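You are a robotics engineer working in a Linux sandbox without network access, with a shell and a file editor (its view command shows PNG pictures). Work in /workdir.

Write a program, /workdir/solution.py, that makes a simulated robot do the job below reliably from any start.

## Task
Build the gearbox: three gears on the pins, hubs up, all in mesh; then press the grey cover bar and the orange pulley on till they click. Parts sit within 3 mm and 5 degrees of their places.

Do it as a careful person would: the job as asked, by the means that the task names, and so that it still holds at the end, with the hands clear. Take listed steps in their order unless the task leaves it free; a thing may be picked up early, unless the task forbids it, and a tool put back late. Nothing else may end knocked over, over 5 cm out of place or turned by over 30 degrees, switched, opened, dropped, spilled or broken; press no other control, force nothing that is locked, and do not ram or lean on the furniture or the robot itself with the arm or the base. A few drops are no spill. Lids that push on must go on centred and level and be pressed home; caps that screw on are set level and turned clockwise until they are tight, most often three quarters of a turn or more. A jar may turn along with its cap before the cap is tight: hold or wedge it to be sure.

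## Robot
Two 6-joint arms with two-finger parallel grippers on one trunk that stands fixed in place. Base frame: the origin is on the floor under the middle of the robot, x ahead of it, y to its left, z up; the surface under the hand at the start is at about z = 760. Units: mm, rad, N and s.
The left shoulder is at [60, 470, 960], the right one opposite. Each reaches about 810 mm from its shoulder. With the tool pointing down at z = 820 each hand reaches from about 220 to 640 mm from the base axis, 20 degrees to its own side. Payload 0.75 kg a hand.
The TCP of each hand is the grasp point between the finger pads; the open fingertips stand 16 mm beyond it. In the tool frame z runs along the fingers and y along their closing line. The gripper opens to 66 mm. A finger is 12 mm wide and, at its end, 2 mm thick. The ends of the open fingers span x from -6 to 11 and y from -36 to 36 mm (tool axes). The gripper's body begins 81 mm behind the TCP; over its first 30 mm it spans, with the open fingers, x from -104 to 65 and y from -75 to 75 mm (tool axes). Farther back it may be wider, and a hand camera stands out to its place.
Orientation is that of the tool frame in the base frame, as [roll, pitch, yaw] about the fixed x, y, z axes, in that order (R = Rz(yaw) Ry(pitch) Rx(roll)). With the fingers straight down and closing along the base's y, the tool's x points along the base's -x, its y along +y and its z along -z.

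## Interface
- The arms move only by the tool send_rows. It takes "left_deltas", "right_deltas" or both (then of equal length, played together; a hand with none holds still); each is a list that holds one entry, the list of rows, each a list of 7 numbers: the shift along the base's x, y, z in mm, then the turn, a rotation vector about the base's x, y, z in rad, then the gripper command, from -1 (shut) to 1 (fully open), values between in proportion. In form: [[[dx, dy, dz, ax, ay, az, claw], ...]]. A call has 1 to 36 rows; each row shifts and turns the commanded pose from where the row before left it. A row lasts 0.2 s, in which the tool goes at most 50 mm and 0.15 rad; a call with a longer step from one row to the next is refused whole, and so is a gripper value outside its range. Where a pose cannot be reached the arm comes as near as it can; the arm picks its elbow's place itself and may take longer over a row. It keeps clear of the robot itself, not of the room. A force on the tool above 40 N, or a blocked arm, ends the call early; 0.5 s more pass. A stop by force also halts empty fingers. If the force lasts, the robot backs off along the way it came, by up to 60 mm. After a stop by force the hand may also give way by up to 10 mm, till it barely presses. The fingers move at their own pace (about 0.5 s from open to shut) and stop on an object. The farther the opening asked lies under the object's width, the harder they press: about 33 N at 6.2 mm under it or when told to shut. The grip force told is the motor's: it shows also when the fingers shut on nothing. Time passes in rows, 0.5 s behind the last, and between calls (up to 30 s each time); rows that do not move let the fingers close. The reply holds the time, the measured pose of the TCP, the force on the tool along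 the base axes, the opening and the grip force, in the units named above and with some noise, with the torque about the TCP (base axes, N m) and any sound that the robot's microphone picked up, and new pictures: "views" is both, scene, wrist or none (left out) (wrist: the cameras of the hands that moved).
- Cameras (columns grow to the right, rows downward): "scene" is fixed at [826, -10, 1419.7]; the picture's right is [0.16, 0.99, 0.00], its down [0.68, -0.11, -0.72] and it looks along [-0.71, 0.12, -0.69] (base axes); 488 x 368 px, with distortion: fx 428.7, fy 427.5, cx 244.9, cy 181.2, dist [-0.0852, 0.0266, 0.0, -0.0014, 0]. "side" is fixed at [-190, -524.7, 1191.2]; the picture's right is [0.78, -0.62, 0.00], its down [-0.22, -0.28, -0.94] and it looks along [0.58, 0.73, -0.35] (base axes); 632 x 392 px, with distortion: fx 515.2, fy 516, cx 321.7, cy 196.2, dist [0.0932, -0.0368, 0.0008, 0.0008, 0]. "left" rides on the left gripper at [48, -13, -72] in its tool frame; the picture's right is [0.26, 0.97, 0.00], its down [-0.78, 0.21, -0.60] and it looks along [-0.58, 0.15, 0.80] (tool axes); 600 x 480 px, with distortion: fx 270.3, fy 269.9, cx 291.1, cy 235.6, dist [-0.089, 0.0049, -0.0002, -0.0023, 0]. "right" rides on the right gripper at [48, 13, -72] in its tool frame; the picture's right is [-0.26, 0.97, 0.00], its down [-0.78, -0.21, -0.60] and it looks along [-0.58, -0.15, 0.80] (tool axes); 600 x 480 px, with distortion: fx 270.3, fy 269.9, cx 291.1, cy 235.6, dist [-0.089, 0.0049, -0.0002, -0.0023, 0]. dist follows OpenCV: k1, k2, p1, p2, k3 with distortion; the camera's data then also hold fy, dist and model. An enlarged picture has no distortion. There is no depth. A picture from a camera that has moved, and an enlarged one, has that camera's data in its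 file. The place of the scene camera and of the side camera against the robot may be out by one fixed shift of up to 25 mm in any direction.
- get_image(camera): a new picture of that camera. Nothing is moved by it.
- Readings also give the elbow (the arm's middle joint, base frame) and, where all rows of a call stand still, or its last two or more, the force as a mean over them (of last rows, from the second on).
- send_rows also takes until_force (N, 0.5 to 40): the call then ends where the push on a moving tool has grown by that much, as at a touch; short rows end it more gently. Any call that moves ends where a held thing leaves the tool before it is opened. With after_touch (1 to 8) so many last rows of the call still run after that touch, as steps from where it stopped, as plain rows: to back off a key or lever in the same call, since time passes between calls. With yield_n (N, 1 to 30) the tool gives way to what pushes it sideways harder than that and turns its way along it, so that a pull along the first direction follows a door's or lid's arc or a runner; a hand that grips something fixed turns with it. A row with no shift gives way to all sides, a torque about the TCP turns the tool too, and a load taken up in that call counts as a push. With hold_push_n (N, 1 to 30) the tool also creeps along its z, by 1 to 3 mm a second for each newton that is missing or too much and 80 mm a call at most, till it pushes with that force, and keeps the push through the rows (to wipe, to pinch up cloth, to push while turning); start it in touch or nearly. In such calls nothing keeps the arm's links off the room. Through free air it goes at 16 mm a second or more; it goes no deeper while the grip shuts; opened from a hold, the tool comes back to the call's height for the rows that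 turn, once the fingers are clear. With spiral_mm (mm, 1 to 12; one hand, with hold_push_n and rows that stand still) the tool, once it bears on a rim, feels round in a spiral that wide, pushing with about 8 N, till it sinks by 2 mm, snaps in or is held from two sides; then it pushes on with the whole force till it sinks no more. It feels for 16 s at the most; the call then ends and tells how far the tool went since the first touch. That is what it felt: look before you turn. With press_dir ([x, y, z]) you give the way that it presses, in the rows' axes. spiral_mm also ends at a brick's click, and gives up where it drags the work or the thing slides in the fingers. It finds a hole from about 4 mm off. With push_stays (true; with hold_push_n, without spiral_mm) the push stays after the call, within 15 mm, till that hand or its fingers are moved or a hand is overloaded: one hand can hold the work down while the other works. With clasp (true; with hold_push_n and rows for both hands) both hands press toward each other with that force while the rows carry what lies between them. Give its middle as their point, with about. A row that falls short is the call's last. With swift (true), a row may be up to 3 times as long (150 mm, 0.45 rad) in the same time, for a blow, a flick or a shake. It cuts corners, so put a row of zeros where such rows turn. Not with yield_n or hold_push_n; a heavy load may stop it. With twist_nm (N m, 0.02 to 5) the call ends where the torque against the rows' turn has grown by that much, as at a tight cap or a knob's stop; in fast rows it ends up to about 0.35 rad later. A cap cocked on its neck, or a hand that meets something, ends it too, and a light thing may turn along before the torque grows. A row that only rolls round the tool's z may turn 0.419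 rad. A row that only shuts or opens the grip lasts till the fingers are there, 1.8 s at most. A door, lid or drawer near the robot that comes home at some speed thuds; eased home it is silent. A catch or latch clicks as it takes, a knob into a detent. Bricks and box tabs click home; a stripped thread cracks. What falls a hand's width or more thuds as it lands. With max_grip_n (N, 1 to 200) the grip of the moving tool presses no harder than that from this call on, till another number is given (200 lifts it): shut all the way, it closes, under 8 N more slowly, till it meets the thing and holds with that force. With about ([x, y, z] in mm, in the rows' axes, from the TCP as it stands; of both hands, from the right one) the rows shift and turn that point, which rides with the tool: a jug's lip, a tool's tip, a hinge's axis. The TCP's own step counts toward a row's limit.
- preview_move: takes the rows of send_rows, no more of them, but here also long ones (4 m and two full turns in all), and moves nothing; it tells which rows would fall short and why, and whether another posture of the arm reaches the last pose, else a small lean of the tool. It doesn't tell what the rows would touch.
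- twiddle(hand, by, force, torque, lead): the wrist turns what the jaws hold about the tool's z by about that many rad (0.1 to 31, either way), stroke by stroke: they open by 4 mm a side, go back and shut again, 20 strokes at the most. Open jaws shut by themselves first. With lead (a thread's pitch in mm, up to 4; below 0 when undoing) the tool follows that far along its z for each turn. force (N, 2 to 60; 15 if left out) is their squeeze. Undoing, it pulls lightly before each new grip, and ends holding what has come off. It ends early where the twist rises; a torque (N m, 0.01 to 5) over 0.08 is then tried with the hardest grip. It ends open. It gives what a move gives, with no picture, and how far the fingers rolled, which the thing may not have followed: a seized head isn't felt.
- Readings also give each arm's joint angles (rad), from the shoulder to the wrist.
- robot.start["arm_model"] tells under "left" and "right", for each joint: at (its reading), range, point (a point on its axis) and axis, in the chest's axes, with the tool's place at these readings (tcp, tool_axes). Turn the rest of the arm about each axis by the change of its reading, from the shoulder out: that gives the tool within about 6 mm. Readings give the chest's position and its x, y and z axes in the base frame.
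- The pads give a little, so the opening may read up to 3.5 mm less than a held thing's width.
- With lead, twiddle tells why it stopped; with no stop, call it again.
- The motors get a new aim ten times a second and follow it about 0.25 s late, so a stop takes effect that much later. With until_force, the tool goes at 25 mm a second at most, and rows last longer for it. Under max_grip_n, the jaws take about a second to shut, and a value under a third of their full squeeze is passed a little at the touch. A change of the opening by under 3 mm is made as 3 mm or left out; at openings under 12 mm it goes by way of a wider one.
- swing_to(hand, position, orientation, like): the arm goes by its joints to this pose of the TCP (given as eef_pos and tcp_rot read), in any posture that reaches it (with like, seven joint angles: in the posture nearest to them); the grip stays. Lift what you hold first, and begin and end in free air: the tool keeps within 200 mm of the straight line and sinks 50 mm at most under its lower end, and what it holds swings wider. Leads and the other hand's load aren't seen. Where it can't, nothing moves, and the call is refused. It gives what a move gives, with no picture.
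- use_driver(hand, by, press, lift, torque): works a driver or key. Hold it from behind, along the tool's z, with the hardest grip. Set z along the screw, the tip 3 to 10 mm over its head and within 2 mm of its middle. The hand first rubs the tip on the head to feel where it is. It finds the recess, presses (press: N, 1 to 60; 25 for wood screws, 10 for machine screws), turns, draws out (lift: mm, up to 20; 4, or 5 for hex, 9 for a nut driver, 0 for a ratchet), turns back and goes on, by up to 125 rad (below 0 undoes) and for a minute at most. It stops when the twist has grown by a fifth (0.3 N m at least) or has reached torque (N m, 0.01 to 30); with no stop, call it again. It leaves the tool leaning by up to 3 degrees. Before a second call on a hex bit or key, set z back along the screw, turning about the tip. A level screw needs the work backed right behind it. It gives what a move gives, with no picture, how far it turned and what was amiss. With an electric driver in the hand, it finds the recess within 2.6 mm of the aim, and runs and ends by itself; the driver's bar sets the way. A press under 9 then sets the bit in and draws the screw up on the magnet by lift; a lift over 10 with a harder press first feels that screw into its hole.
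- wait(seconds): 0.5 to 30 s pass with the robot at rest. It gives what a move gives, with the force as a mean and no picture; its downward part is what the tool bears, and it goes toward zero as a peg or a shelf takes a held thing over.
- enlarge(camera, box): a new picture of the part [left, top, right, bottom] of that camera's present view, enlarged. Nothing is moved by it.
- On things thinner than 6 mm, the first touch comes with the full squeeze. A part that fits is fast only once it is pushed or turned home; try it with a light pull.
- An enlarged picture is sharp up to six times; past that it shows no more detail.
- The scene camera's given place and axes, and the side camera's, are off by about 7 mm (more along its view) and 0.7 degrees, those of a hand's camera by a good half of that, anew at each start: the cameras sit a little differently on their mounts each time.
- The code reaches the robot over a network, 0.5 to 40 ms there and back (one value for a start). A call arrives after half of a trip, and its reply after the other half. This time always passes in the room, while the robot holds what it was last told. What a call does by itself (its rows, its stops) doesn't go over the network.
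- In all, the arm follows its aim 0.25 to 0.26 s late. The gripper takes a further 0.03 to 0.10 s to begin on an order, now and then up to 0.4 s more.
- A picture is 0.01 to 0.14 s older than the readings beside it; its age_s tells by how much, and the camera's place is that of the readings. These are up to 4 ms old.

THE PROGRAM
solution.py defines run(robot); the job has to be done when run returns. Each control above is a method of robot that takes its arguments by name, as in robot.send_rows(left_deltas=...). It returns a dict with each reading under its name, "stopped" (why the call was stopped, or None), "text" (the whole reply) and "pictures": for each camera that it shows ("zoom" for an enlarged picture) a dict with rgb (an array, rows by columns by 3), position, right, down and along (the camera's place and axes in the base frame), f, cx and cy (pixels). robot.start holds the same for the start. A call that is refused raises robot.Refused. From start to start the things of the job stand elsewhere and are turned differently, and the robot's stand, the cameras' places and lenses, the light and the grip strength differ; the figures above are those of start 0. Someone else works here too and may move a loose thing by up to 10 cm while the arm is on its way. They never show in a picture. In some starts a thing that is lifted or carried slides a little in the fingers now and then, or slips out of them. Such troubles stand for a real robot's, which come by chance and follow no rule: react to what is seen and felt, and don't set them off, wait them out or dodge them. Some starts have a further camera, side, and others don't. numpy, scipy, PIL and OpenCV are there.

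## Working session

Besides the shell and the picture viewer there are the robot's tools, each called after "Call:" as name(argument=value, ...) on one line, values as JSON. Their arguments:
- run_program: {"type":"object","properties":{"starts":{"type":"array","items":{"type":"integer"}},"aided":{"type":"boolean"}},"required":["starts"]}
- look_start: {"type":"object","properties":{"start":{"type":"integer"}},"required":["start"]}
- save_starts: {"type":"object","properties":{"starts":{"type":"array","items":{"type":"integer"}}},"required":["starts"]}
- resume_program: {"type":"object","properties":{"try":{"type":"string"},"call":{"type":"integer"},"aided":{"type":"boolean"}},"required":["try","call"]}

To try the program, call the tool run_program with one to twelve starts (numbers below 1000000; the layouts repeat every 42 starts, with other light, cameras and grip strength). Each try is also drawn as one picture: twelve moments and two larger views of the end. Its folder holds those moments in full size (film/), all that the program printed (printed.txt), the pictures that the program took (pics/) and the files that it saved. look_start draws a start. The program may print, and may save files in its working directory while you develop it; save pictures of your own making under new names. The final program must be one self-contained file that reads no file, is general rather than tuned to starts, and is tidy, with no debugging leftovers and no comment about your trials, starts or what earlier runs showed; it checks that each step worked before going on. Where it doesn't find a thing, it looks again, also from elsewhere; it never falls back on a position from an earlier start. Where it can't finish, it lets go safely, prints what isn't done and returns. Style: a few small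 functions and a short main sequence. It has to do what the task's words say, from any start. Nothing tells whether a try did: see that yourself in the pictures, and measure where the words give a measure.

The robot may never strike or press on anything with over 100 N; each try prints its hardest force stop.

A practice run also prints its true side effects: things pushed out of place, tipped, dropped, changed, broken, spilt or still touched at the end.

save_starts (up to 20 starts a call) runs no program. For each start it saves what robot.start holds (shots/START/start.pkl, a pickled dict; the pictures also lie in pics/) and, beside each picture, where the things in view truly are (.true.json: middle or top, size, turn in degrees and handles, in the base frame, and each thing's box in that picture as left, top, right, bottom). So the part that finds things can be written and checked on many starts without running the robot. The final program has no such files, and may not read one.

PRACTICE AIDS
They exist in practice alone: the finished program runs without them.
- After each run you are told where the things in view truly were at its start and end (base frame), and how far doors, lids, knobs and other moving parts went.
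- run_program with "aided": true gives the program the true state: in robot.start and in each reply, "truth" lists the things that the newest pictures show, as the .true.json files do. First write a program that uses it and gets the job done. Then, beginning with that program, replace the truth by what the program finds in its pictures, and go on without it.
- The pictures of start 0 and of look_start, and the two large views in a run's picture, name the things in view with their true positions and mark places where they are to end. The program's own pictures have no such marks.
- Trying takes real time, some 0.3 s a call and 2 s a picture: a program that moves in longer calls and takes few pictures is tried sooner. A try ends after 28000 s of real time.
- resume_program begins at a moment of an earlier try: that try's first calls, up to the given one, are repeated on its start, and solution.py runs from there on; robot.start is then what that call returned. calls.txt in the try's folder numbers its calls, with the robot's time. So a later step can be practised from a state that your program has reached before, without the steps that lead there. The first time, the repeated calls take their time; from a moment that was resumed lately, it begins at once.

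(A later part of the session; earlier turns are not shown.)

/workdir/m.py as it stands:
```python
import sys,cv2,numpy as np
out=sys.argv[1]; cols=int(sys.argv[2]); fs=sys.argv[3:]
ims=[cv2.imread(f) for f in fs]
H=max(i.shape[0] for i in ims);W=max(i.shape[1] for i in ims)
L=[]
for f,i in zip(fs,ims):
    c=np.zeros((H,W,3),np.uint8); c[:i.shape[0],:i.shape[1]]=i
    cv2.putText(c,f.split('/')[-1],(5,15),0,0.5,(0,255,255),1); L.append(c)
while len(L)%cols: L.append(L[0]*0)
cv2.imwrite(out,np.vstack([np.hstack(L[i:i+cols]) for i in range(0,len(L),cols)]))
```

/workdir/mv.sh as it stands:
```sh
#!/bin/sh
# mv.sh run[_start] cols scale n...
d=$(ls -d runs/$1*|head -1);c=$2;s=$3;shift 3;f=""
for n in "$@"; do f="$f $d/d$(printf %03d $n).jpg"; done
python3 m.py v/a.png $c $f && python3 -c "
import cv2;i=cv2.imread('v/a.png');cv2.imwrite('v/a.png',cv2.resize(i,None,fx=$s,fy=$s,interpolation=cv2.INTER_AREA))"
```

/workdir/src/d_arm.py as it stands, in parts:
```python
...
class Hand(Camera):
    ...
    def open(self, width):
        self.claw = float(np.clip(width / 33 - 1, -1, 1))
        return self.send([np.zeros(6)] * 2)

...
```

Call:
run_program(starts=[11,13,16,25,26,29,32,33], aided=true)

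```text
start 11: the program ran to its end; ended at 533 s after 302 calls; force stops 0; side effects: none; picture: runs/055_start11/film.png
truly, at the start (base frame, mm): gearbox base middle [358.0, -13.0, 794.0], turned -82.0 degrees; white gear middle [426.0, -161.0, 768.0], turned -149.0 degrees; red gear middle [431.0, 151.0, 768.0], turned 121.0 degrees; blue gear middle [335.0, 192.0, 776.0], turned 75.0 degrees; cover bar middle [261.0, 4.0, 764.0], turned -76.0 degrees; pulley middle [456.0, 67.0, 766.0], turned 76.0 degrees; tester contact spring middle [521.0, 182.0, 785.0], slid to -0.0 (shut 0.0, open 2.0); test button middle [526.0, 138.0, 780.0], slid to -0.0 (shut 0.0, open 2.0); yellow bell button middle [552.0, 323.0, 779.0], slid to -0.0 (shut 0.0, open 2.0); yellow battery tester middle [545.0, 155.0, 774.0], turned -94.0 degrees; servo dial middle [553.0, 369.0, 790.0], turned to 0.0 degrees (shut 0.0, open 180.0); green practice board middle [495.0, -35.0, 774.0], turned -90.0 degrees; steel board holder middle [495.0, -35.0, 767.0], turned -90.0 degrees; motor switch middle [543.0, 419.0, 782.0], slid to 0.0 (shut 0.0, open 12.0); yellow propeller middle [650.0, 270.0, 806.0], turned to -0.0 degrees (shut 0.0, open 360.0); soldering iron middle [561.0, -156.0, 799.0], turned -90.0 degrees
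truly, at the end (base frame, mm): gearbox base middle [358.0, -13.0, 794.0], turned -82.0 degrees; white gear middle [354.0, 14.0, 800.0], turned -136.0 degrees; red gear middle [358.0, -14.0, 807.0], turned 108.0 degrees; blue gear middle [362.0, -47.0, 822.0], turned 30.0 degrees; cover bar middle [358.0, -13.0, 821.0], turned -82.0 degrees; pulley middle [362.0, -47.0, 832.0], turned 108.0 degrees; empty white reel middle [435.0, -595.0, 772.0], turned -70.0 degrees; motor switch middle [543.0, 419.0, 782.0], slid to 0.0 (shut 0.0, open 12.0); servo dial middle [553.0, 369.0, 790.0], turned to 0.0 degrees (shut 0.0, open 180.0); board power switch middle [541.0, 457.0, 782.0], slid to 0.0 (shut 0.0, open 12.0); yellow bell button middle [552.0, 323.0, 779.0], slid to -0.0 (shut 0.0, open 2.0); kitchen scale tare button middle [524.0, -525.0, 779.0], slid to -0.0 (shut 0.0, open 2.0); tester contact spring middle [521.0, 182.0, 785.0], slid to -0.0 (shut 0.0, open 2.0); soldering iron middle [561.0, -156.0, 799.0], turned -90.0 degrees; experiment board middle [600.0, 360.0, 780.0], turned -87.0 degrees; test button middle [526.0, 138.0, 780.0], slid to -0.0 (shut 0.0, open 2.0)
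truly, parts that move: tester contact spring slides from 0 (shut) to 2 (open) mm: -0 at the start, -0 to -0 on the way, -0 at the end; test button slides from 0 (shut) to 2 (open) mm: -0 at the start, -0 to -0 on the way, -0 at the end; yellow bell button slides from 0 (shut) to 2 (open) mm: -0 at the start, -0 to -0 on the way, -0 at the end; servo dial turns from 0 (shut) to 180 (open) degrees: 0 at the start, 0 to 0 on the way, 0 at the end; motor switch slides from 0 (shut) to 12 (open) mm: 0 at the start, 0 to 0 on the way, 0 at the end; yellow propeller turns from 0 (shut) to 360 (open) degrees: -0 at the start, -0 to -0 on the way, -0 at the end; board power switch slides from 0 (shut) to 12 (open) mm: 0 at the start, 0 to 0 on the way, 0 at the end; kitchen scale tare button slides from 0 (shut) to 2 (open) mm: -0 at the start, -0 to -0 on the way, -0 at the end
c234 #118 heard: snap
c298 #144 heard: snap

start 13: the program ran to its end; ended at 579 s after 308 calls; force stops 0; side effects: none; picture: runs/055_start13/film.png
truly, at the start (base frame, mm): gearbox base middle [358.0, -1.0, 794.0], turned -98.0 degrees; white gear middle [290.0, -146.0, 768.0], turned 161.0 degrees; red gear middle [421.0, 203.0, 768.0], turned 62.0 degrees; blue gear middle [326.0, 207.0, 776.0], turned -37.0 degrees; cover bar middle [254.0, -26.0, 764.0], turned 87.0 degrees; pulley middle [373.0, -174.0, 766.0], turned 1.0 degrees; green practice board middle [495.0, -35.0, 774.0], turned -90.0 degrees; steel board holder middle [495.0, -35.0, 767.0], turned -90.0 degrees; soldering iron middle [561.0, -156.0, 799.0], turned -90.0 degrees; soldering iron rest middle [560.0, -140.0, 783.0], turned -90.0 degrees; tester contact spring middle [521.0, 182.0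, 785.0], slid to -0.0 (shut 0.0, open 2.0); test button middle [526.0, 138.0, 780.0], slid to -0.0 (shut 0.0, open 2.0); yellow battery tester middle [545.0, 155.0, 774.0], turned -94.0 degrees; white battery charger middle [620.0, 15.0, 777.0], turned -88.0 degrees; yellow bell button middle [552.0, 323.0, 779.0], slid to -0.0 (shut 0.0, open 2.0); spray head middle [745.0, -95.0, 883.0], slid to -0.0 (shut 0.0, open 5.0)
truly, at the end (base frame, mm): gearbox base middle [358.0, -1.0, 794.0], turned -98.0 degrees; white gear middle [362.0, 26.0, 800.0], turned 107.0 degrees; red gear middle [358.0, -2.0, 807.0], turned 45.0 degrees; blue gear middle [353.0, -35.0, 822.0], turned -81.0 degrees; cover bar middle [358.0, -1.0, 821.0], turned -98.0 degrees; pulley middle [353.0, -35.0, 832.0], turned 12.0 degrees; motor switch middle [543.0, 419.0, 782.0], slid to 0.0 (shut 0.0, open 12.0); servo dial middle [553.0, 369.0, 790.0], turned to 0.0 degrees (shut 0.0, open 180.0); empty white reel middle [435.0, -595.0, 772.0], turned -70.0 degrees; board power switch middle [541.0, 457.0, 782.0], slid to 0.0 (shut 0.0, open 12.0); yellow bell button middle [552.0, 323.0, 779.0], slid to -0.0 (shut 0.0, open 2.0); kitchen scale tare button middle [524.0, -525.0, 779.0], slid to -0.0 (shut 0.0, open 2.0); tester contact spring middle [521.0, 182.0, 785.0], slid to -0.0 (shut 0.0, open 2.0); soldering iron middle [561.0, -156.0, 799.0], turned -90.0 degrees; experiment board middle [600.0, 360.0, 780.0], turned -87.0 degrees; test button middle [526.0, 138.0, 780.0], slid to -0.0 (shut 0.0, open 2.0)
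truly, parts that move: tester contact spring slides from 0 (shut) to 2 (open) mm: -0 at the start, -0 to -0 on the way, -0 at the end; test button slides from 0 (shut) to 2 (open) mm: -0 at the start, -0 to -0 on the way, -0 at the end; yellow bell button slides from 0 (shut) to 2 (open) mm: -0 at the start, -0 to -0 on the way, -0 at the end; spray head slides from 0 (shut) to 5 (open) mm: -0 at the start, -0 to -0 on the way, -0 at the end; servo dial turns from 0 (shut) to 180 (open) degrees: 0 at the start, 0 to 0 on the way, 0 at the end; motor switch slides from 0 (shut) to 12 (open) mm: 0 at the start, 0 to 0 on the way, 0 at the end; kitchen scale tare button slides from 0 (shut) to 2 (open) mm: -0 at the start, -0 to -0 on the way, -0 at the end; top desk drawer slides from 0 (shut) to 360 (open) mm: 0 at the start, 0 to 0 on the way, 0 at the end
c243 #118 heard: snap
c304 #143 heard: snap

start 16: the program ran to its end; ended at 521 s after 292 calls; force stops 0; side effects: none; picture: runs/055_start16/film.png
truly, at the start (base frame, mm): gearbox base middle [389.0, -7.0, 794.0], turned -95.0 degrees; white gear middle [478.0, -94.0, 768.0], turned 23.0 degrees; red gear middle [474.0, 96.0, 768.0], turned -3.0 degrees; blue gear middle [404.0, 177.0, 776.0], turned 70.0 degrees; cover bar middle [313.0, 51.0, 764.0], turned -91.0 degrees; pulley middle [378.0, -189.0, 766.0], turned -138.0 degrees; tester contact spring middle [571.0, 232.0, 785.0], slid to -0.0 (shut 0.0, open 2.0); test button middle [576.0, 188.0, 780.0], slid to -0.0 (shut 0.0, open 2.0); green practice board middle [545.0, 15.0, 774.0], turned -90.0 degrees; steel board holder middle [545.0, 15.0, 767.0], turned -90.0 degrees; yellow battery tester middle [595.0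, 205.0, 774.0], turned -94.0 degrees
truly, at the end (base frame, mm): gearbox base middle [389.0, -7.0, 794.0], turned -95.0 degrees; white gear middle [391.0, 20.0, 800.0], turned 36.0 degrees; red gear middle [389.0, -8.0, 807.0], turned 31.0 degrees; blue gear middle [387.0, -41.0, 822.0], turned 18.0 degrees; cover bar middle [389.0, -7.0, 821.0], turned -95.0 degrees; pulley middle [387.0, -41.0, 832.0], turned -110.0 degrees; empty white reel middle [485.0, -545.0, 772.0], turned -70.0 degrees; tester contact spring middle [571.0, 232.0, 785.0], slid to -0.0 (shut 0.0, open 2.0); servo dial middle [603.0, 419.0, 790.0], turned to 0.0 degrees (shut 0.0, open 180.0); yellow bell button middle [602.0, 373.0, 779.0], slid to -0.0 (shut 0.0, open 2.0); top desk drawer middle [435.0, -469.0, 618.0], slid to 0.0 (shut 0.0, open 360.0); test button middle [576.0, 188.0, 780.0], slid to -0.0 (shut 0.0, open 2.0); board power switch middle [591.0, 507.0, 782.0], slid to 0.0 (shut 0.0, open 12.0); yellow battery tester middle [595.0, 205.0, 774.0], turned -94.0 degrees; mug middle [580.0, -620.0, 807.0], turned -120.0 degrees
truly, parts that move: tester contact spring slides from 0 (shut) to 2 (open) mm: -0 at the start, -0 to -0 on the way, -0 at the end; test button slides from 0 (shut) to 2 (open) mm: -0 at the start, -0 to -0 on the way, -0 at the end; servo dial turns from 0 (shut) to 180 (open) degrees: 0 at the start, 0 to 0 on the way, 0 at the end; yellow bell button slides from 0 (shut) to 2 (open) mm: -0 at the start, -0 to -0 on the way, -0 at the end; board power switch slides from 0 (shut) to 12 (open) mm: 0 at the start, 0 to 0 on the way, 0 at the end; top desk drawer slides from 0 (shut) to 360 (open) mm: 0 at the start, 0 to 0 on the way, 0 at the end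; second bay contact spring slides from 0 (shut) to 2 (open) mm: -0 at the start, -0 to -0 on the way, -0 at the end; first bay contact spring slides from 0 (shut) to 2 (open) mm: -0 at the start, -0 to -0 on the way, -0 at the end
c232 #117 heard: snap
c288 #140 heard: snap

start 25: the program ran to its end; ended at 627 s after 344 calls; force stops 0; side effects: none; picture: runs/055_start25/film.png
truly, at the start (base frame, mm): gearbox base middle [380.0, 28.0, 794.0], turned -84.0 degrees; white gear middle [489.0, -86.0, 768.0], turned 16.0 degrees; red gear middle [427.0, 213.0, 768.0], turned 178.0 degrees; blue gear middle [313.0, 252.0, 776.0], turned -120.0 degrees; cover bar middle [353.0, -207.0, 764.0], turned 24.0 degrees; pulley middle [468.0, 44.0, 766.0], turned -159.0 degrees; soldering iron middle [611.0, -106.0, 799.0], turned -90.0 degrees; green practice board middle [545.0, 15.0, 774.0], turned -90.0 degrees; steel board holder middle [545.0, 15.0, 767.0], turned -90.0 degrees; soldering iron rest middle [610.0, -90.0, 783.0], turned -90.0 degrees; test button middle [576.0, 188.0, 780.0], slid to -0.0 (shut 0.0, open 2.0); yellow battery tester middle [595.0, 205.0, 774.0], turned -94.0 degrees; second bay contact spring middle [627.0, 46.0, 791.0], slid to -0.0 (shut 0.0, open 2.0)
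truly, at the end (base frame, mm): gearbox base middle [380.0, 28.0, 794.0], turned -84.0 degrees; white gear middle [377.0, 56.0, 800.0], turned 41.0 degrees; red gear middle [380.0, 27.0, 807.0], turned 168.0 degrees; blue gear middle [383.0, -6.0, 822.0], turned -72.0 degrees; cover bar middle [380.0, 28.0, 821.0], turned -84.0 degrees; pulley middle [383.0, -6.0, 832.0], turned -102.0 degrees; empty white reel middle [485.0, -545.0, 772.0], turned -70.0 degrees; kitchen scale tare button middle [574.0, -475.0, 779.0], slid to -0.0 (shut 0.0, open 2.0); servo dial middle [603.0, 419.0, 790.0], turned to 0.0 degrees (shut 0.0, open 180.0); yellow bell button middle [602.0, 373.0, 779.0], slid to -0.0 (shut 0.0, open 2.0); motor switch middle [593.0, 469.0, 782.0], slid to 0.0 (shut 0.0, open 12.0); board power switch middle [591.0, 507.0, 782.0], slid to 0.0 (shut 0.0, open 12.0); test button middle [576.0, 188.0, 780.0], slid to -0.0 (shut 0.0, open 2.0); top desk drawer middle [435.0, -469.0, 618.0], slid to 0.0 (shut 0.0, open 360.0); yellow battery tester middle [595.0, 205.0, 774.0], turned -94.0 degrees; mug middle [580.0, -620.0, 807.0], turned -120.0 degrees
truly, parts that move: test button slides from 0 (shut) to 2 (open) mm: -0 at the start, -0 to -0 on the way, -0 at the end; second bay contact spring slides from 0 (shut) to 2 (open) mm: -0 at the start, -0 to -0 on the way, -0 at the end; servo dial turns from 0 (shut) to 180 (open) degrees: 0 at the start, 0 to 0 on the way, 0 at the end; yellow bell button slides from 0 (shut) to 2 (open) mm: -0 at the start, -0 to -0 on the way, -0 at the end; motor switch slides from 0 (shut) to 12 (open) mm: 0 at the start, 0 to 0 on the way, 0 at the end; board power switch slides from 0 (shut) to 12 (open) mm: 0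 at the start, 0 to 0 on the way, 0 at the end; top desk drawer slides from 0 (shut) to 360 (open) mm: 0 at the start, 0 to 0 on the way, 0 at the end; kitchen scale tare button slides from 0 (shut) to 2 (open) mm: -0 at the start, -0 to -0 on the way, -0 at the end
c135 #61 the blue gear is not where it was
c203 #94 the cover bar is not in the hand
c280 #136 heard: snap
c340 #161 heard: snap

start 26: the program ran to its end; ended at 556 s after 303 calls; force stops 0; side effects: none; picture: runs/055_start26/film.png
truly, at the start (base frame, mm): gearbox base middle [450.0, -30.0, 794.0], turned -90.0 degrees; white gear middle [357.0, -107.0, 768.0], turned -167.0 degrees; red gear middle [497.0, 126.0, 768.0], turned 12.0 degrees; blue gear middle [382.0, 122.0, 776.0], turned -40.0 degrees; cover bar middle [471.0, 225.0, 764.0], turned 149.0 degrees; pulley middle [403.0, -232.0, 766.0], turned 22.0 degrees; green practice board middle [595.0, -35.0, 774.0], turned -90.0 degrees; test button middle [626.0, 138.0, 780.0], slid to -0.0 (shut 0.0, open 2.0); steel board holder middle [595.0, -35.0, 767.0], turned -90.0 degrees; yellow battery tester middle [645.0, 155.0, 774.0], turned -94.0 degrees; yellow bell button middle [652.0, 323.0, 779.0], slid to -0.0 (shut 0.0, open 2.0); soldering iron middle [661.0, -156.0, 799.0], turned -90.0 degrees; servo dial middle [653.0, 369.0, 790.0], turned to 0.0 degrees (shut 0.0, open 180.0); soldering iron rest middle [660.0, -140.0, 783.0], turned -90.0 degrees; motor switch middle [643.0, 419.0, 782.0], slid to 0.0 (shut 0.0, open 12.0); board power switch middle [641.0, 457.0, 782.0], slid to 0.0 (shut 0.0, open 12.0)
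truly, at the end (base frame, mm): gearbox base middle [450.0, -29.0, 794.0], turned -90.0 degrees; white gear middle [449.0, -1.0, 800.0], turned 177.0 degrees; red gear middle [449.0, -30.0, 807.0], turned 0.0 degrees; blue gear middle [450.0, -63.0, 822.0], turned -71.0 degrees; cover bar middle [450.0, -29.0, 821.0], turned -90.0 degrees; pulley middle [450.0, -63.0, 832.0], turned 33.0 degrees; empty white reel middle [535.0, -595.0, 772.0], turned -70.0 degrees; motor switch middle [643.0, 419.0, 782.0], slid to 0.0 (shut 0.0, open 12.0); servo dial middle [653.0, 369.0, 790.0], turned to 0.0 degrees (shut 0.0, open 180.0); board power switch middle [641.0, 457.0, 782.0], slid to 0.0 (shut 0.0, open 12.0)
truly, parts that move: test button slides from 0 (shut) to 2 (open) mm: -0 at the start, -0 to -0 on the way, -0 at the end; yellow bell button slides from 0 (shut) to 2 (open) mm: -0 at the start, -0 to -0 on the way, -0 at the end; servo dial turns from 0 (shut) to 180 (open) degrees: 0 at the start, 0 to 0 on the way, 0 at the end; motor switch slides from 0 (shut) to 12 (open) mm: 0 at the start, 0 to 0 on the way, 0 at the end; board power switch slides from 0 (shut) to 12 (open) mm: 0 at the start, 0 to 0 on the way, 0 at the end; second bay contact spring slides from 0 (shut) to 2 (open) mm: -0 at the start, -0 to -0 on the way, -0 at the end; spray head slides from 0 (shut) to 5 (open) mm: -0 at the start, -0 to -0 on the way, -0 at the end; yellow propeller turns from 0 (shut) to 360 (open) degrees: -0 at the start, -0 to -0 on the way, -0 at the end
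c242 #113 heard: snap
c299 #136 heard: snap

start 29: the program ran to its end; ended at 588 s after 316 calls; force stops 0; side effects: none; picture: runs/055_start29/film.png
truly, at the start (base frame, mm): gearbox base middle [481.0, -7.0, 794.0], turned -93.0 degrees; white gear middle [366.0, -216.0, 768.0], turned -53.0 degrees; red gear middle [511.0, 143.0, 768.0], turned 18.0 degrees; blue gear middle [522.0, 237.0, 776.0], turned 71.0 degrees; cover bar middle [380.0, 95.0, 764.0], turned -106.0 degrees; pulley middle [498.0, -151.0, 766.0], turned 170.0 degrees; green practice board middle [595.0, 15.0, 774.0], turned -90.0 degrees; steel board holder middle [595.0, 15.0, 767.0], turned -90.0 degrees; soldering iron middle [661.0, -106.0, 799.0], turned -90.0 degrees; soldering iron rest middle [660.0, -90.0, 783.0], turned -90.0 degrees; second bay contact spring middle [677.0, 46.0, 791.0], slid to -0.0 (shut 0.0, open 2.0); first bay contact spring middle [676.0, 80.0, 791.0], slid to -0.0 (shut 0.0, open 2.0)
truly, at the end (base frame, mm): gearbox base middle [481.0, -7.0, 794.0], turned -93.0 degrees; white gear middle [482.0, 21.0, 800.0], turned -104.0 degrees; red gear middle [481.0, -8.0, 807.0], turned -20.0 degrees; blue gear middle [480.0, -41.0, 822.0], turned 21.0 degrees; cover bar middle [481.0, -7.0, 821.0], turned -93.0 degrees; pulley middle [480.0, -41.0, 832.0], turned -180.0 degrees; empty white reel middle [535.0, -545.0, 772.0], turned -70.0 degrees; tester contact spring middle [621.0, 232.0, 785.0], slid to -0.0 (shut 0.0, open 2.0); servo dial middle [653.0, 419.0, 790.0], turned to 0.0 degrees (shut 0.0, open 180.0); top desk drawer middle [485.0, -469.0, 618.0], slid to 0.0 (shut 0.0, open 360.0)
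truly, parts that move: second bay contact spring slides from 0 (shut) to 2 (open) mm: -0 at the start, -0 to -0 on the way, -0 at the end; first bay contact spring slides from 0 (shut) to 2 (open) mm: -0 at the start, -0 to -0 on the way, -0 at the end; tester contact spring slides from 0 (shut) to 2 (open) mm: -0 at the start, -0 to -0 on the way, -0 at the end; servo dial turns from 0 (shut) to 180 (open) degrees: 0 at the start, 0 to 0 on the way, 0 at the end; yellow bell button slides from 0 (shut) to 2 (open) mm: -0 at the start, -0 to -0 on the way, -0 at the end; test button slides from 0 (shut) to 2 (open) mm: -0 at the start, -0 to -0 on the way, -0 at the end; motor switch slides from 0 (shut) to 12 (open) mm: 0 at the start, 0 to 0 on the way, 0 at the end; board power switch slides from 0 (shut) to 12 (open) mm: 0 at the start, 0 to 0 on the way, 0 at the end
c252 #126 heard: snap
c310 #149 heard: snap

start 32: the program ran to its end; ended at 518 s after 301 calls; force stops 0; side effects: none; picture: runs/055_start32/film.png
truly, at the start (base frame, mm): gearbox base middle [342.0, 8.0, 794.0], turned -94.0 degrees; white gear middle [405.0, -156.0, 768.0], turned 176.0 degrees; red gear middle [459.0, 166.0, 768.0], turned 71.0 degrees; blue gear middle [249.0, 155.0, 776.0], turned -8.0 degrees; cover bar middle [252.0, -18.0, 764.0], turned -92.0 degrees; pulley middle [421.0, -4.0, 766.0], turned -20.0 degrees; tester contact spring middle [521.0, 182.0, 785.0], slid to -0.0 (shut 0.0, open 2.0); test button middle [526.0, 138.0, 780.0], slid to -0.0 (shut 0.0, open 2.0); yellow bell button middle [552.0, 323.0, 779.0], slid to -0.0 (shut 0.0, open 2.0); yellow battery tester middle [545.0, 155.0, 774.0], turned -94.0 degrees; green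 practice board middle [495.0, -35.0, 774.0], turned -90.0 degrees; servo dial middle [552.0, 370.0, 790.0], turned to 0.0 degrees (shut 0.0, open 180.0); steel board holder middle [495.0, -35.0, 767.0], turned -90.0 degrees; motor switch middle [543.0, 419.0, 782.0], slid to 0.0 (shut 0.0, open 12.0); soldering iron middle [561.0, -155.0, 799.0], turned -90.0 degrees; yellow propeller middle [650.0, 270.0, 806.0], turned to -0.0 degrees (shut 0.0, open 360.0)
truly, at the end (base frame, mm): gearbox base middle [342.0, 8.0, 794.0], turned -94.0 degrees; white gear middle [344.0, 36.0, 800.0], turned -169.0 degrees; red gear middle [342.0, 7.0, 807.0], turned 47.0 degrees; blue gear middle [340.0, -26.0, 822.0], turned 74.0 degrees; cover bar middle [342.0, 8.0, 821.0], turned -94.0 degrees; pulley middle [340.0, -26.0, 832.0], turned -74.0 degrees; servo dial middle [552.0, 370.0, 790.0], turned to 0.0 degrees (shut 0.0, open 180.0); motor switch middle [543.0, 419.0, 782.0], slid to 0.0 (shut 0.0, open 12.0); empty white reel middle [435.0, -595.0, 772.0], turned -70.0 degrees; yellow bell button middle [552.0, 323.0, 779.0], slid to -0.0 (shut 0.0, open 2.0); board power switch middle [541.0, 457.0, 782.0], slid to 0.0 (shut 0.0, open 12.0); kitchen scale tare button middle [524.0, -525.0, 779.0], slid to -0.0 (shut 0.0, open 2.0); tester contact spring middle [521.0, 182.0, 785.0], slid to -0.0 (shut 0.0, open 2.0); soldering iron middle [561.0, -155.0, 799.0], turned -90.0 degrees; test button middle [526.0, 138.0, 780.0], slid to -0.0 (shut 0.0, open 2.0); experiment board middle [600.0, 360.0, 780.0], turned -87.0 degrees
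truly, parts that move: tester contact spring slides from 0 (shut) to 2 (open) mm: -0 at the start, -0 to -0 on the way, -0 at the end; test button slides from 0 (shut) to 2 (open) mm: -0 at the start, -0 to -0 on the way, -0 at the end; yellow bell button slides from 0 (shut) to 2 (open) mm: -0 at the start, -0 to -0 on the way, -0 at the end; servo dial turns from 0 (shut) to 180 (open) degrees: 0 at the start, 0 to 0 on the way, 0 at the end; motor switch slides from 0 (shut) to 12 (open) mm: 0 at the start, 0 to 0 on the way, 0 at the end; yellow propeller turns from 0 (shut) to 360 (open) degrees: -0 at the start, -0 to -0 on the way, -0 at the end; board power switch slides from 0 (shut) to 12 (open) mm: 0 at the start, 0 to 0 on the way, 0 at the end; kitchen scale tare button slides from 0 (shut) to 2 (open) mm: -0 at the start, -0 to -0 on the way, -0 at the end
c234 #118 heard: snap
c297 #144 heard: snap

start 33: the program ran to its end; ended at 568 s after 310 calls; force stops 0; side effects: none; picture: runs/055_start33/film.png
truly, at the start (base frame, mm): gearbox base middle [471.0, 18.0, 794.0], turned -108.0 degrees; white gear middle [504.0, -207.0, 768.0], turned 71.0 degrees; red gear middle [401.0, -152.0, 768.0], turned 27.0 degrees; blue gear middle [481.0, 220.0, 776.0], turned 22.0 degrees; cover bar middle [359.0, 16.0, 764.0], turned -85.0 degrees; pulley middle [490.0, 147.0, 766.0], turned -28.0 degrees; green practice board middle [595.0, 15.0, 774.0], turned -90.0 degrees; steel board holder middle [595.0, 15.0, 767.0], turned -90.0 degrees; test button middle [626.0, 188.0, 780.0], slid to -0.0 (shut 0.0, open 2.0); yellow battery tester middle [645.0, 205.0, 774.0], turned -94.0 degrees
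truly, at the end (base frame, mm): gearbox base middle [472.0, 18.0, 794.0], turned -108.0 degrees; white gear middle [480.0, 45.0, 800.0], turned 68.0 degrees; red gear middle [471.0, 17.0, 807.0], turned 7.0 degrees; blue gear middle [461.0, -14.0, 822.0], turned -26.0 degrees; cover bar middle [472.0, 18.0, 821.0], turned -108.0 degrees; pulley middle [461.0, -14.0, 832.0], turned -8.0 degrees; empty white reel middle [535.0, -545.0, 772.0], turned -70.0 degrees; servo dial middle [652.0, 420.0, 790.0], turned to 0.0 degrees (shut 0.0, open 180.0); yellow bell button middle [652.0, 373.0, 779.0], slid to -0.0 (shut 0.0, open 2.0); motor switch middle [643.0, 469.0, 782.0], slid to 0.0 (shut 0.0, open 12.0); top desk drawer middle [485.0, -469.0, 618.0], slid to 0.0 (shut 0.0, open 360.0)
truly, parts that move: test button slides from 0 (shut) to 2 (open) mm: -0 at the start, -0 to -0 on the way, -0 at the end; motor switch slides from 0 (shut) to 12 (open) mm: 0 at the start, 0 to 0 on the way, 0 at the end; board power switch slides from 0 (shut) to 12 (open) mm: 0 at the start, 0 to 0 on the way, 0 at the end; servo dial turns from 0 (shut) to 180 (open) degrees: 0 at the start, 0 to 0 on the way, 0 at the end; kitchen scale tare button slides from 0 (shut) to 2 (open) mm: -0 at the start, -0 to -0 on the way, -0 at the end; yellow bell button slides from 0 (shut) to 2 (open) mm: -0 at the start, -0 to -0 on the way, -0 at the end; top desk drawer slides from 0 (shut) to 360 (open) mm: 0 at the start, 0 to 0 on the way, 0 at the end; spray head slides from 0 (shut) to 5 (open) mm: -0 at the start, -0 to -0 on the way, -0 at the end
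c240 #116 heard: snap
c304 #143 heard: snap
```

```bash
cd /workdir; for d in runs/055*; do echo $d $(grep -c . $d/calls.txt) $(grep -c "heard: snap" $d/log.txt); grep "trouble\|drag\|hold \|found\|said" $d/log.txt | sed 's/ q .*//' | cut -c1-140; done
```

```text
runs/055_start11 302 2
c213 #110 said the right tool went since the first touch: [-0.1, -0.4, -7.7] / stopped in row 12 (right hand): it sank and bears again, or i
runs/055_start13 308 2
runs/055_start16 292 2
c211 #109 said the right tool went since the first touch: [-0.9, -0.9, -7.9] / stopped in row 12 (right hand): it sank and bears again, or i
runs/055_start25 344 2
c135 #61 trouble: the blue gear is not where it was
c203 #94 said stopped in row 4 (right hand): the held thing left the tool
c203 #94 trouble: the cover bar is not in the hand
c223 #107 found cover bar [ 350.31 -218.89  758.09] [ 0.38 -0.61 20.02] [ 350.31 -218.89  760.  ] [ 0.    0.   20.02]
runs/055_start26 303 2
runs/055_start29 316 2
c230 #118 said the right tool went since the first touch: [-0.3, -0.6, -7.7] / stopped in row 12 (right hand): it sank and bears again, or i
runs/055_start32 301 2
runs/055_start33 310 2
```

```bash
cd /workdir && python3 - <<'E'
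import numpy as np
R=[(-82,-136,108,30),(-98,107,45,-81),(-95,36,31,18),(-84,41,168,-72),(-90,177,0,-71),(-93,-104,-20,21),(-94,-169,47,74),(-108,68,7,-26),(-100,138,39,-89),(-88,113,161,98),(-92,107,172,136),(-71,103,-74,-147)]
for b,w,r,u in R:
    w,r,u=w-b,r-b,u-b
    print((14*w+44*(r-180))%360,(14*r+52*(u-180))%360,(36*(w-180))%360)
E
grep -n placed runs/055_start33/log.txt | cut -c1-60; ./mv.sh 055_start33 3 0.7 $(grep placed runs/055_start33/log.txt | head -3| sed 's/.*#\([0-9]*\).*/\1/')
```

```text
44 204 216
162 6 180
178 80 36
238 192 180
138 88 252
178 110 324
114 270 180
324 114 216
88 358 288
90 198 36
2 72 324
144 326 144
17:c77 #31 placed white gear [ 0.09 -0.51  1.04] [-0.1  0.1 
35:c136 #62 placed red gear [ 0.01 -0.23  0.64] [-0.11  0.04
48:c181 #85 placed blue gear [-0.01  0.02 -0.11] [0.21 0.28 
61:c228 #113 placed cover bar [-0.02 -0.04 -0.03] [ 0.07 -0.
82:c292 #140 placed pulley [0.29 0.25 1.83] [ 0.02 -0.15  0.
```

View /workdir/v/a.png

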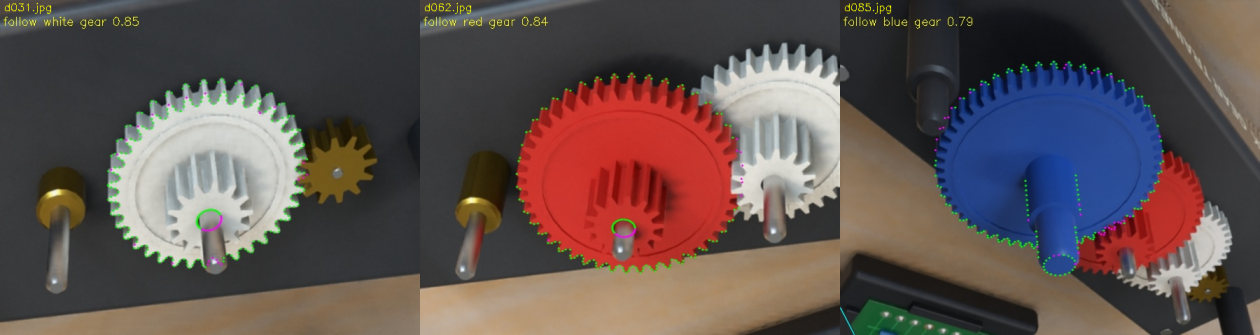

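```bash
cd /workdir && ls runs/055_start33 | grep -v "^[dk][0-9]"; ls runs/055_start33/pics | sed 's/[0-9]*//' | sort | uniq -c; ls runs/055_start33/film; cat runs/055_start33/pics/$(ls runs/055_start33/pics | grep json | tail -1) | head -c 600; echo; python3 -c "
import json;d=json.load(open('shots/0/pics/000_scene.true.json'));print({k:v for k,v in d.items() if k!='things'});[print(t) for t in d['things'] if 'gear' in t['name'] or 'pulley' in t['name'] or 'bar' in t['name']]"; grep -h "watch" runs/055_start33/log.txt | head -22 | cut -c1-125
```

```text
calls.txt
film
film.png
log.txt
pics
printed.txt
solution.py
      5 _left.json
      5 _left.png
      6 _right.json
      6 _right.png
     13 _scene.json
     13 _scene.png
      1 _side.json
      1 _side.png
    139 _zoom.json
    139 _zoom.png
00_0s.png
01_30s.png
02_34s.png
03_60s.png
04_104s.png
05_129s.png
06_192s.png
07_236s.png
08_322s.png
09_444s.png
10_494s.png
11_568s.png
{"position": [401.8, -69.8, 911.6], "right": [-0.6109, 0.7804, 0.1334], "down": [0.4563, 0.2095, 0.8648], "along": [0.647, 0.5892, -0.484], "f": 451.0, "cx": 314.6, "cy": 438.5, "age_s": 0.128}
{'time_s': 0.0}
{'name': 'gearbox base', 'centre': [349.0, 6.0, 794.0], 'size': [166.0, 70.0, 68.0], 'yaw': -108.0, 'tilt': 0, 'foot_top_z': [760.0, 828.0], 'box': [154, 235, 252, 284]}
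{'name': 'white gear', 'centre': [283.0, -140.0, 768.0], 'size': [35.0, 35.0, 16.0], 'yaw': 37.0, 'tilt': 0, 'foot_top_z': [760.0, 776.0], 'box': [115, 236, 136, 253]}
{'name': 'red gear', 'centre': [411.0, 170.0, 768.0], 'size': [43.0, 43.0, 16.0], 'yaw': 39.0, 'tilt': 0, 'foot_top_z': [760.0, 776.0], 'box': [287, 268, 312, 292]}
{'name': 'blue gear', 'centre': [408.0, 276.0, 776.0], 'size': [51.0, 51.0, 33.0], 'yaw': 179.0, 'tilt': 0, 'foot_top_z': [760.0, 793.0], 'box': [339, 257, 370, 284]}
{'name': 'cover bar', 'centre': [255.0, 77.0, 764.0], 'size': [160.0, 24.0, 8.0], 'yaw': -92.0, 'tilt': 0, 'foot_top_z': [760.0, 768.0], 'box': [195, 211, 275, 230]}
{'name': 'pulley', 'centre': [433.0, -122.0, 766.0], 'size': [34.0, 34.0, 12.0], 'yaw': 89.0, 'tilt': 0, 'foot_top_z': [760.0, 772.0], 'box': [122, 301, 144, 323]}
c51 #17 watch rel [ 1.2 -7.9 53.6] [-0.1 -1.1] yaw 105.7 F [1.4 1.1 2.8] true [ 2. -8. 53.] 1 q 0.71 0.78 0.71 0.75
c54 #19 watch rel [ 1.2 -1.6 46.1] [-0.8 -0.8] yaw 105.8 F [-0.4  0.1  2.5] true [ 1.8 -1.6 45. ] 1 q 0.71 0.75
c57 #21 watch rel [-0.4  0.2 40.6] [-0.3 -0.2] yaw 105.8 F [0.7 1.9 2.1] true [ 0.5 -0.  40. ] 1 q 0.73 0.70
c60 #23 watch rel [ 1.1  2.1 31.8] [ 0.7 -0.7] yaw 106.5 F [-0.8  0.6  4.8] true [ 1.4  2.  31. ] 2 q 0.74 0.68
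c64 #25 watch rel [-0.6  0.1 27.1] [-0.  -0.2] yaw 106.3 F [-0.6 -0.7  3.2] true [ 0.5 -0.  26. ] 1 q 0.73 0.66
c67 #27 watch rel [-0.5  0.1 13.9] [ 0.3 -0.3] yaw 106.4 F [1.4 2.1 2.8] true [ 0.5 -0.  13. ] 1 q 0.68 0.71
c70 #29 watch rel [-0.5  0.2  0.7] [ 0.4 -0.2] yaw 106.5 F [0.  0.8 4.8] true [ 0.5 -0.   0. ] 1 q 0.59 0.67
c110 #48 watch rel [ 2.  -6.8 45.6] [ 0.5 -0.8] yaw 90.4 F [ 0.  -0.1  2.5] true [ 2.5 -6.1 45. ] 1 q 0.87 0.74 0.91 0.77
c113 #50 watch rel [ 1.4  0.2 39. ] [ 0.2 -0.5] yaw 90.6 F [-0.4  2.   1.9] true [ 2.3  0.3 38. ] 1 q 0.90 0.73
c116 #52 watch rel [-0.7  0.1 32.4] [-0.4 -0.1] yaw 90.6 F [-0.3  1.9  3.3] true [-0.5  0.5 32. ] 1 q 0.90 0.74
c119 #54 watch rel [ 2.   2.1 24.7] [ 1.  -0.6] yaw 91.0 F [0.5 2.3 6.8] true [ 2.5  1.7 24. ] 2 q 0.92 0.73
c123 #56 watch rel [-0.3 -0.4 23.4] [ 0.4 -0.2] yaw 90.8 F [0.1 2.  3.8] true [ 0.2 -0.3 22. ] 1 q 0.88 0.74
c126 #58 watch rel [-0.3 -0.   7.4] [ 0.1 -0.1] yaw 91.0 F [0.5 2.5 3. ] true [ 0.2 -0.3  7. ] 1 q 0.74 0.73
c129 #60 watch rel [-0.5  0.1  0.7] [ 0.4 -0.4] yaw 91.1 F [1.5 3.5 4. ] true [ 0.2 -0.3  0. ] 1 q 0.71 0.67
c162 #75 watch rel [-1.9 -0.9 40.6] [-0.5  2. ] yaw 68.2 F [-2.1  3.4  1. ] true [-2.  -0.2 39.5] 2 q 0.86 0.78 0.84 0.69
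c165 #77 watch rel [-0.9  2.2 28.3] [0.5 2. ] yaw 68.3 F [0.5 0.2 1.8] true [-0.7  2.7 28.5] 2 q 0.89 0.74
c168 #79 watch rel [-0.3  0.5 26.2] [0.6 0.4] yaw 68.7 F [ 0.8 -0.2  2. ] true [ 0.1  0.6 26.5] 1 q 0.87 0.72
c171 #81 watch rel [-0.4  0.1 11.4] [0.2 0.4] yaw 68.5 F [0.5 0.  3. ] true [ 0.1  0.6 11.5] 1 q 0.89 0.71
c174 #83 watch rel [-0.4 -0.1  2.2] [0.2 0.2] yaw 68.6 F [ 0.8 -0.8  3.3] true [0.1 0.6 2.5] 1 q 0.78 0.68
c209 #99 watch rel [ 0.7 -2.8 46.2] [0.  0.5] yaw -1.5 F [-6.1  5.3  1. ] true [ 0.8 -2.1 45.5] 0 q 0.93 0.76 0.17 0.74 0.92 
c212 #102 watch rel [ 4.9  2.7 36.9] [ 0.2 -0.1] yaw 0.2 F [ 0.3 -0.6  1.9] true [ 4.8  3.7 36.5] 0 q 0.92 0.93 0.72
c215 #105 watch rel [-0.2  1.5 28.9] [ 0.  -0.1] yaw 0.3 F [ 1.4 -0.5  3. ] true [-0.1  2.8 28.5] 0 q 0.91 0.93 0.78
```

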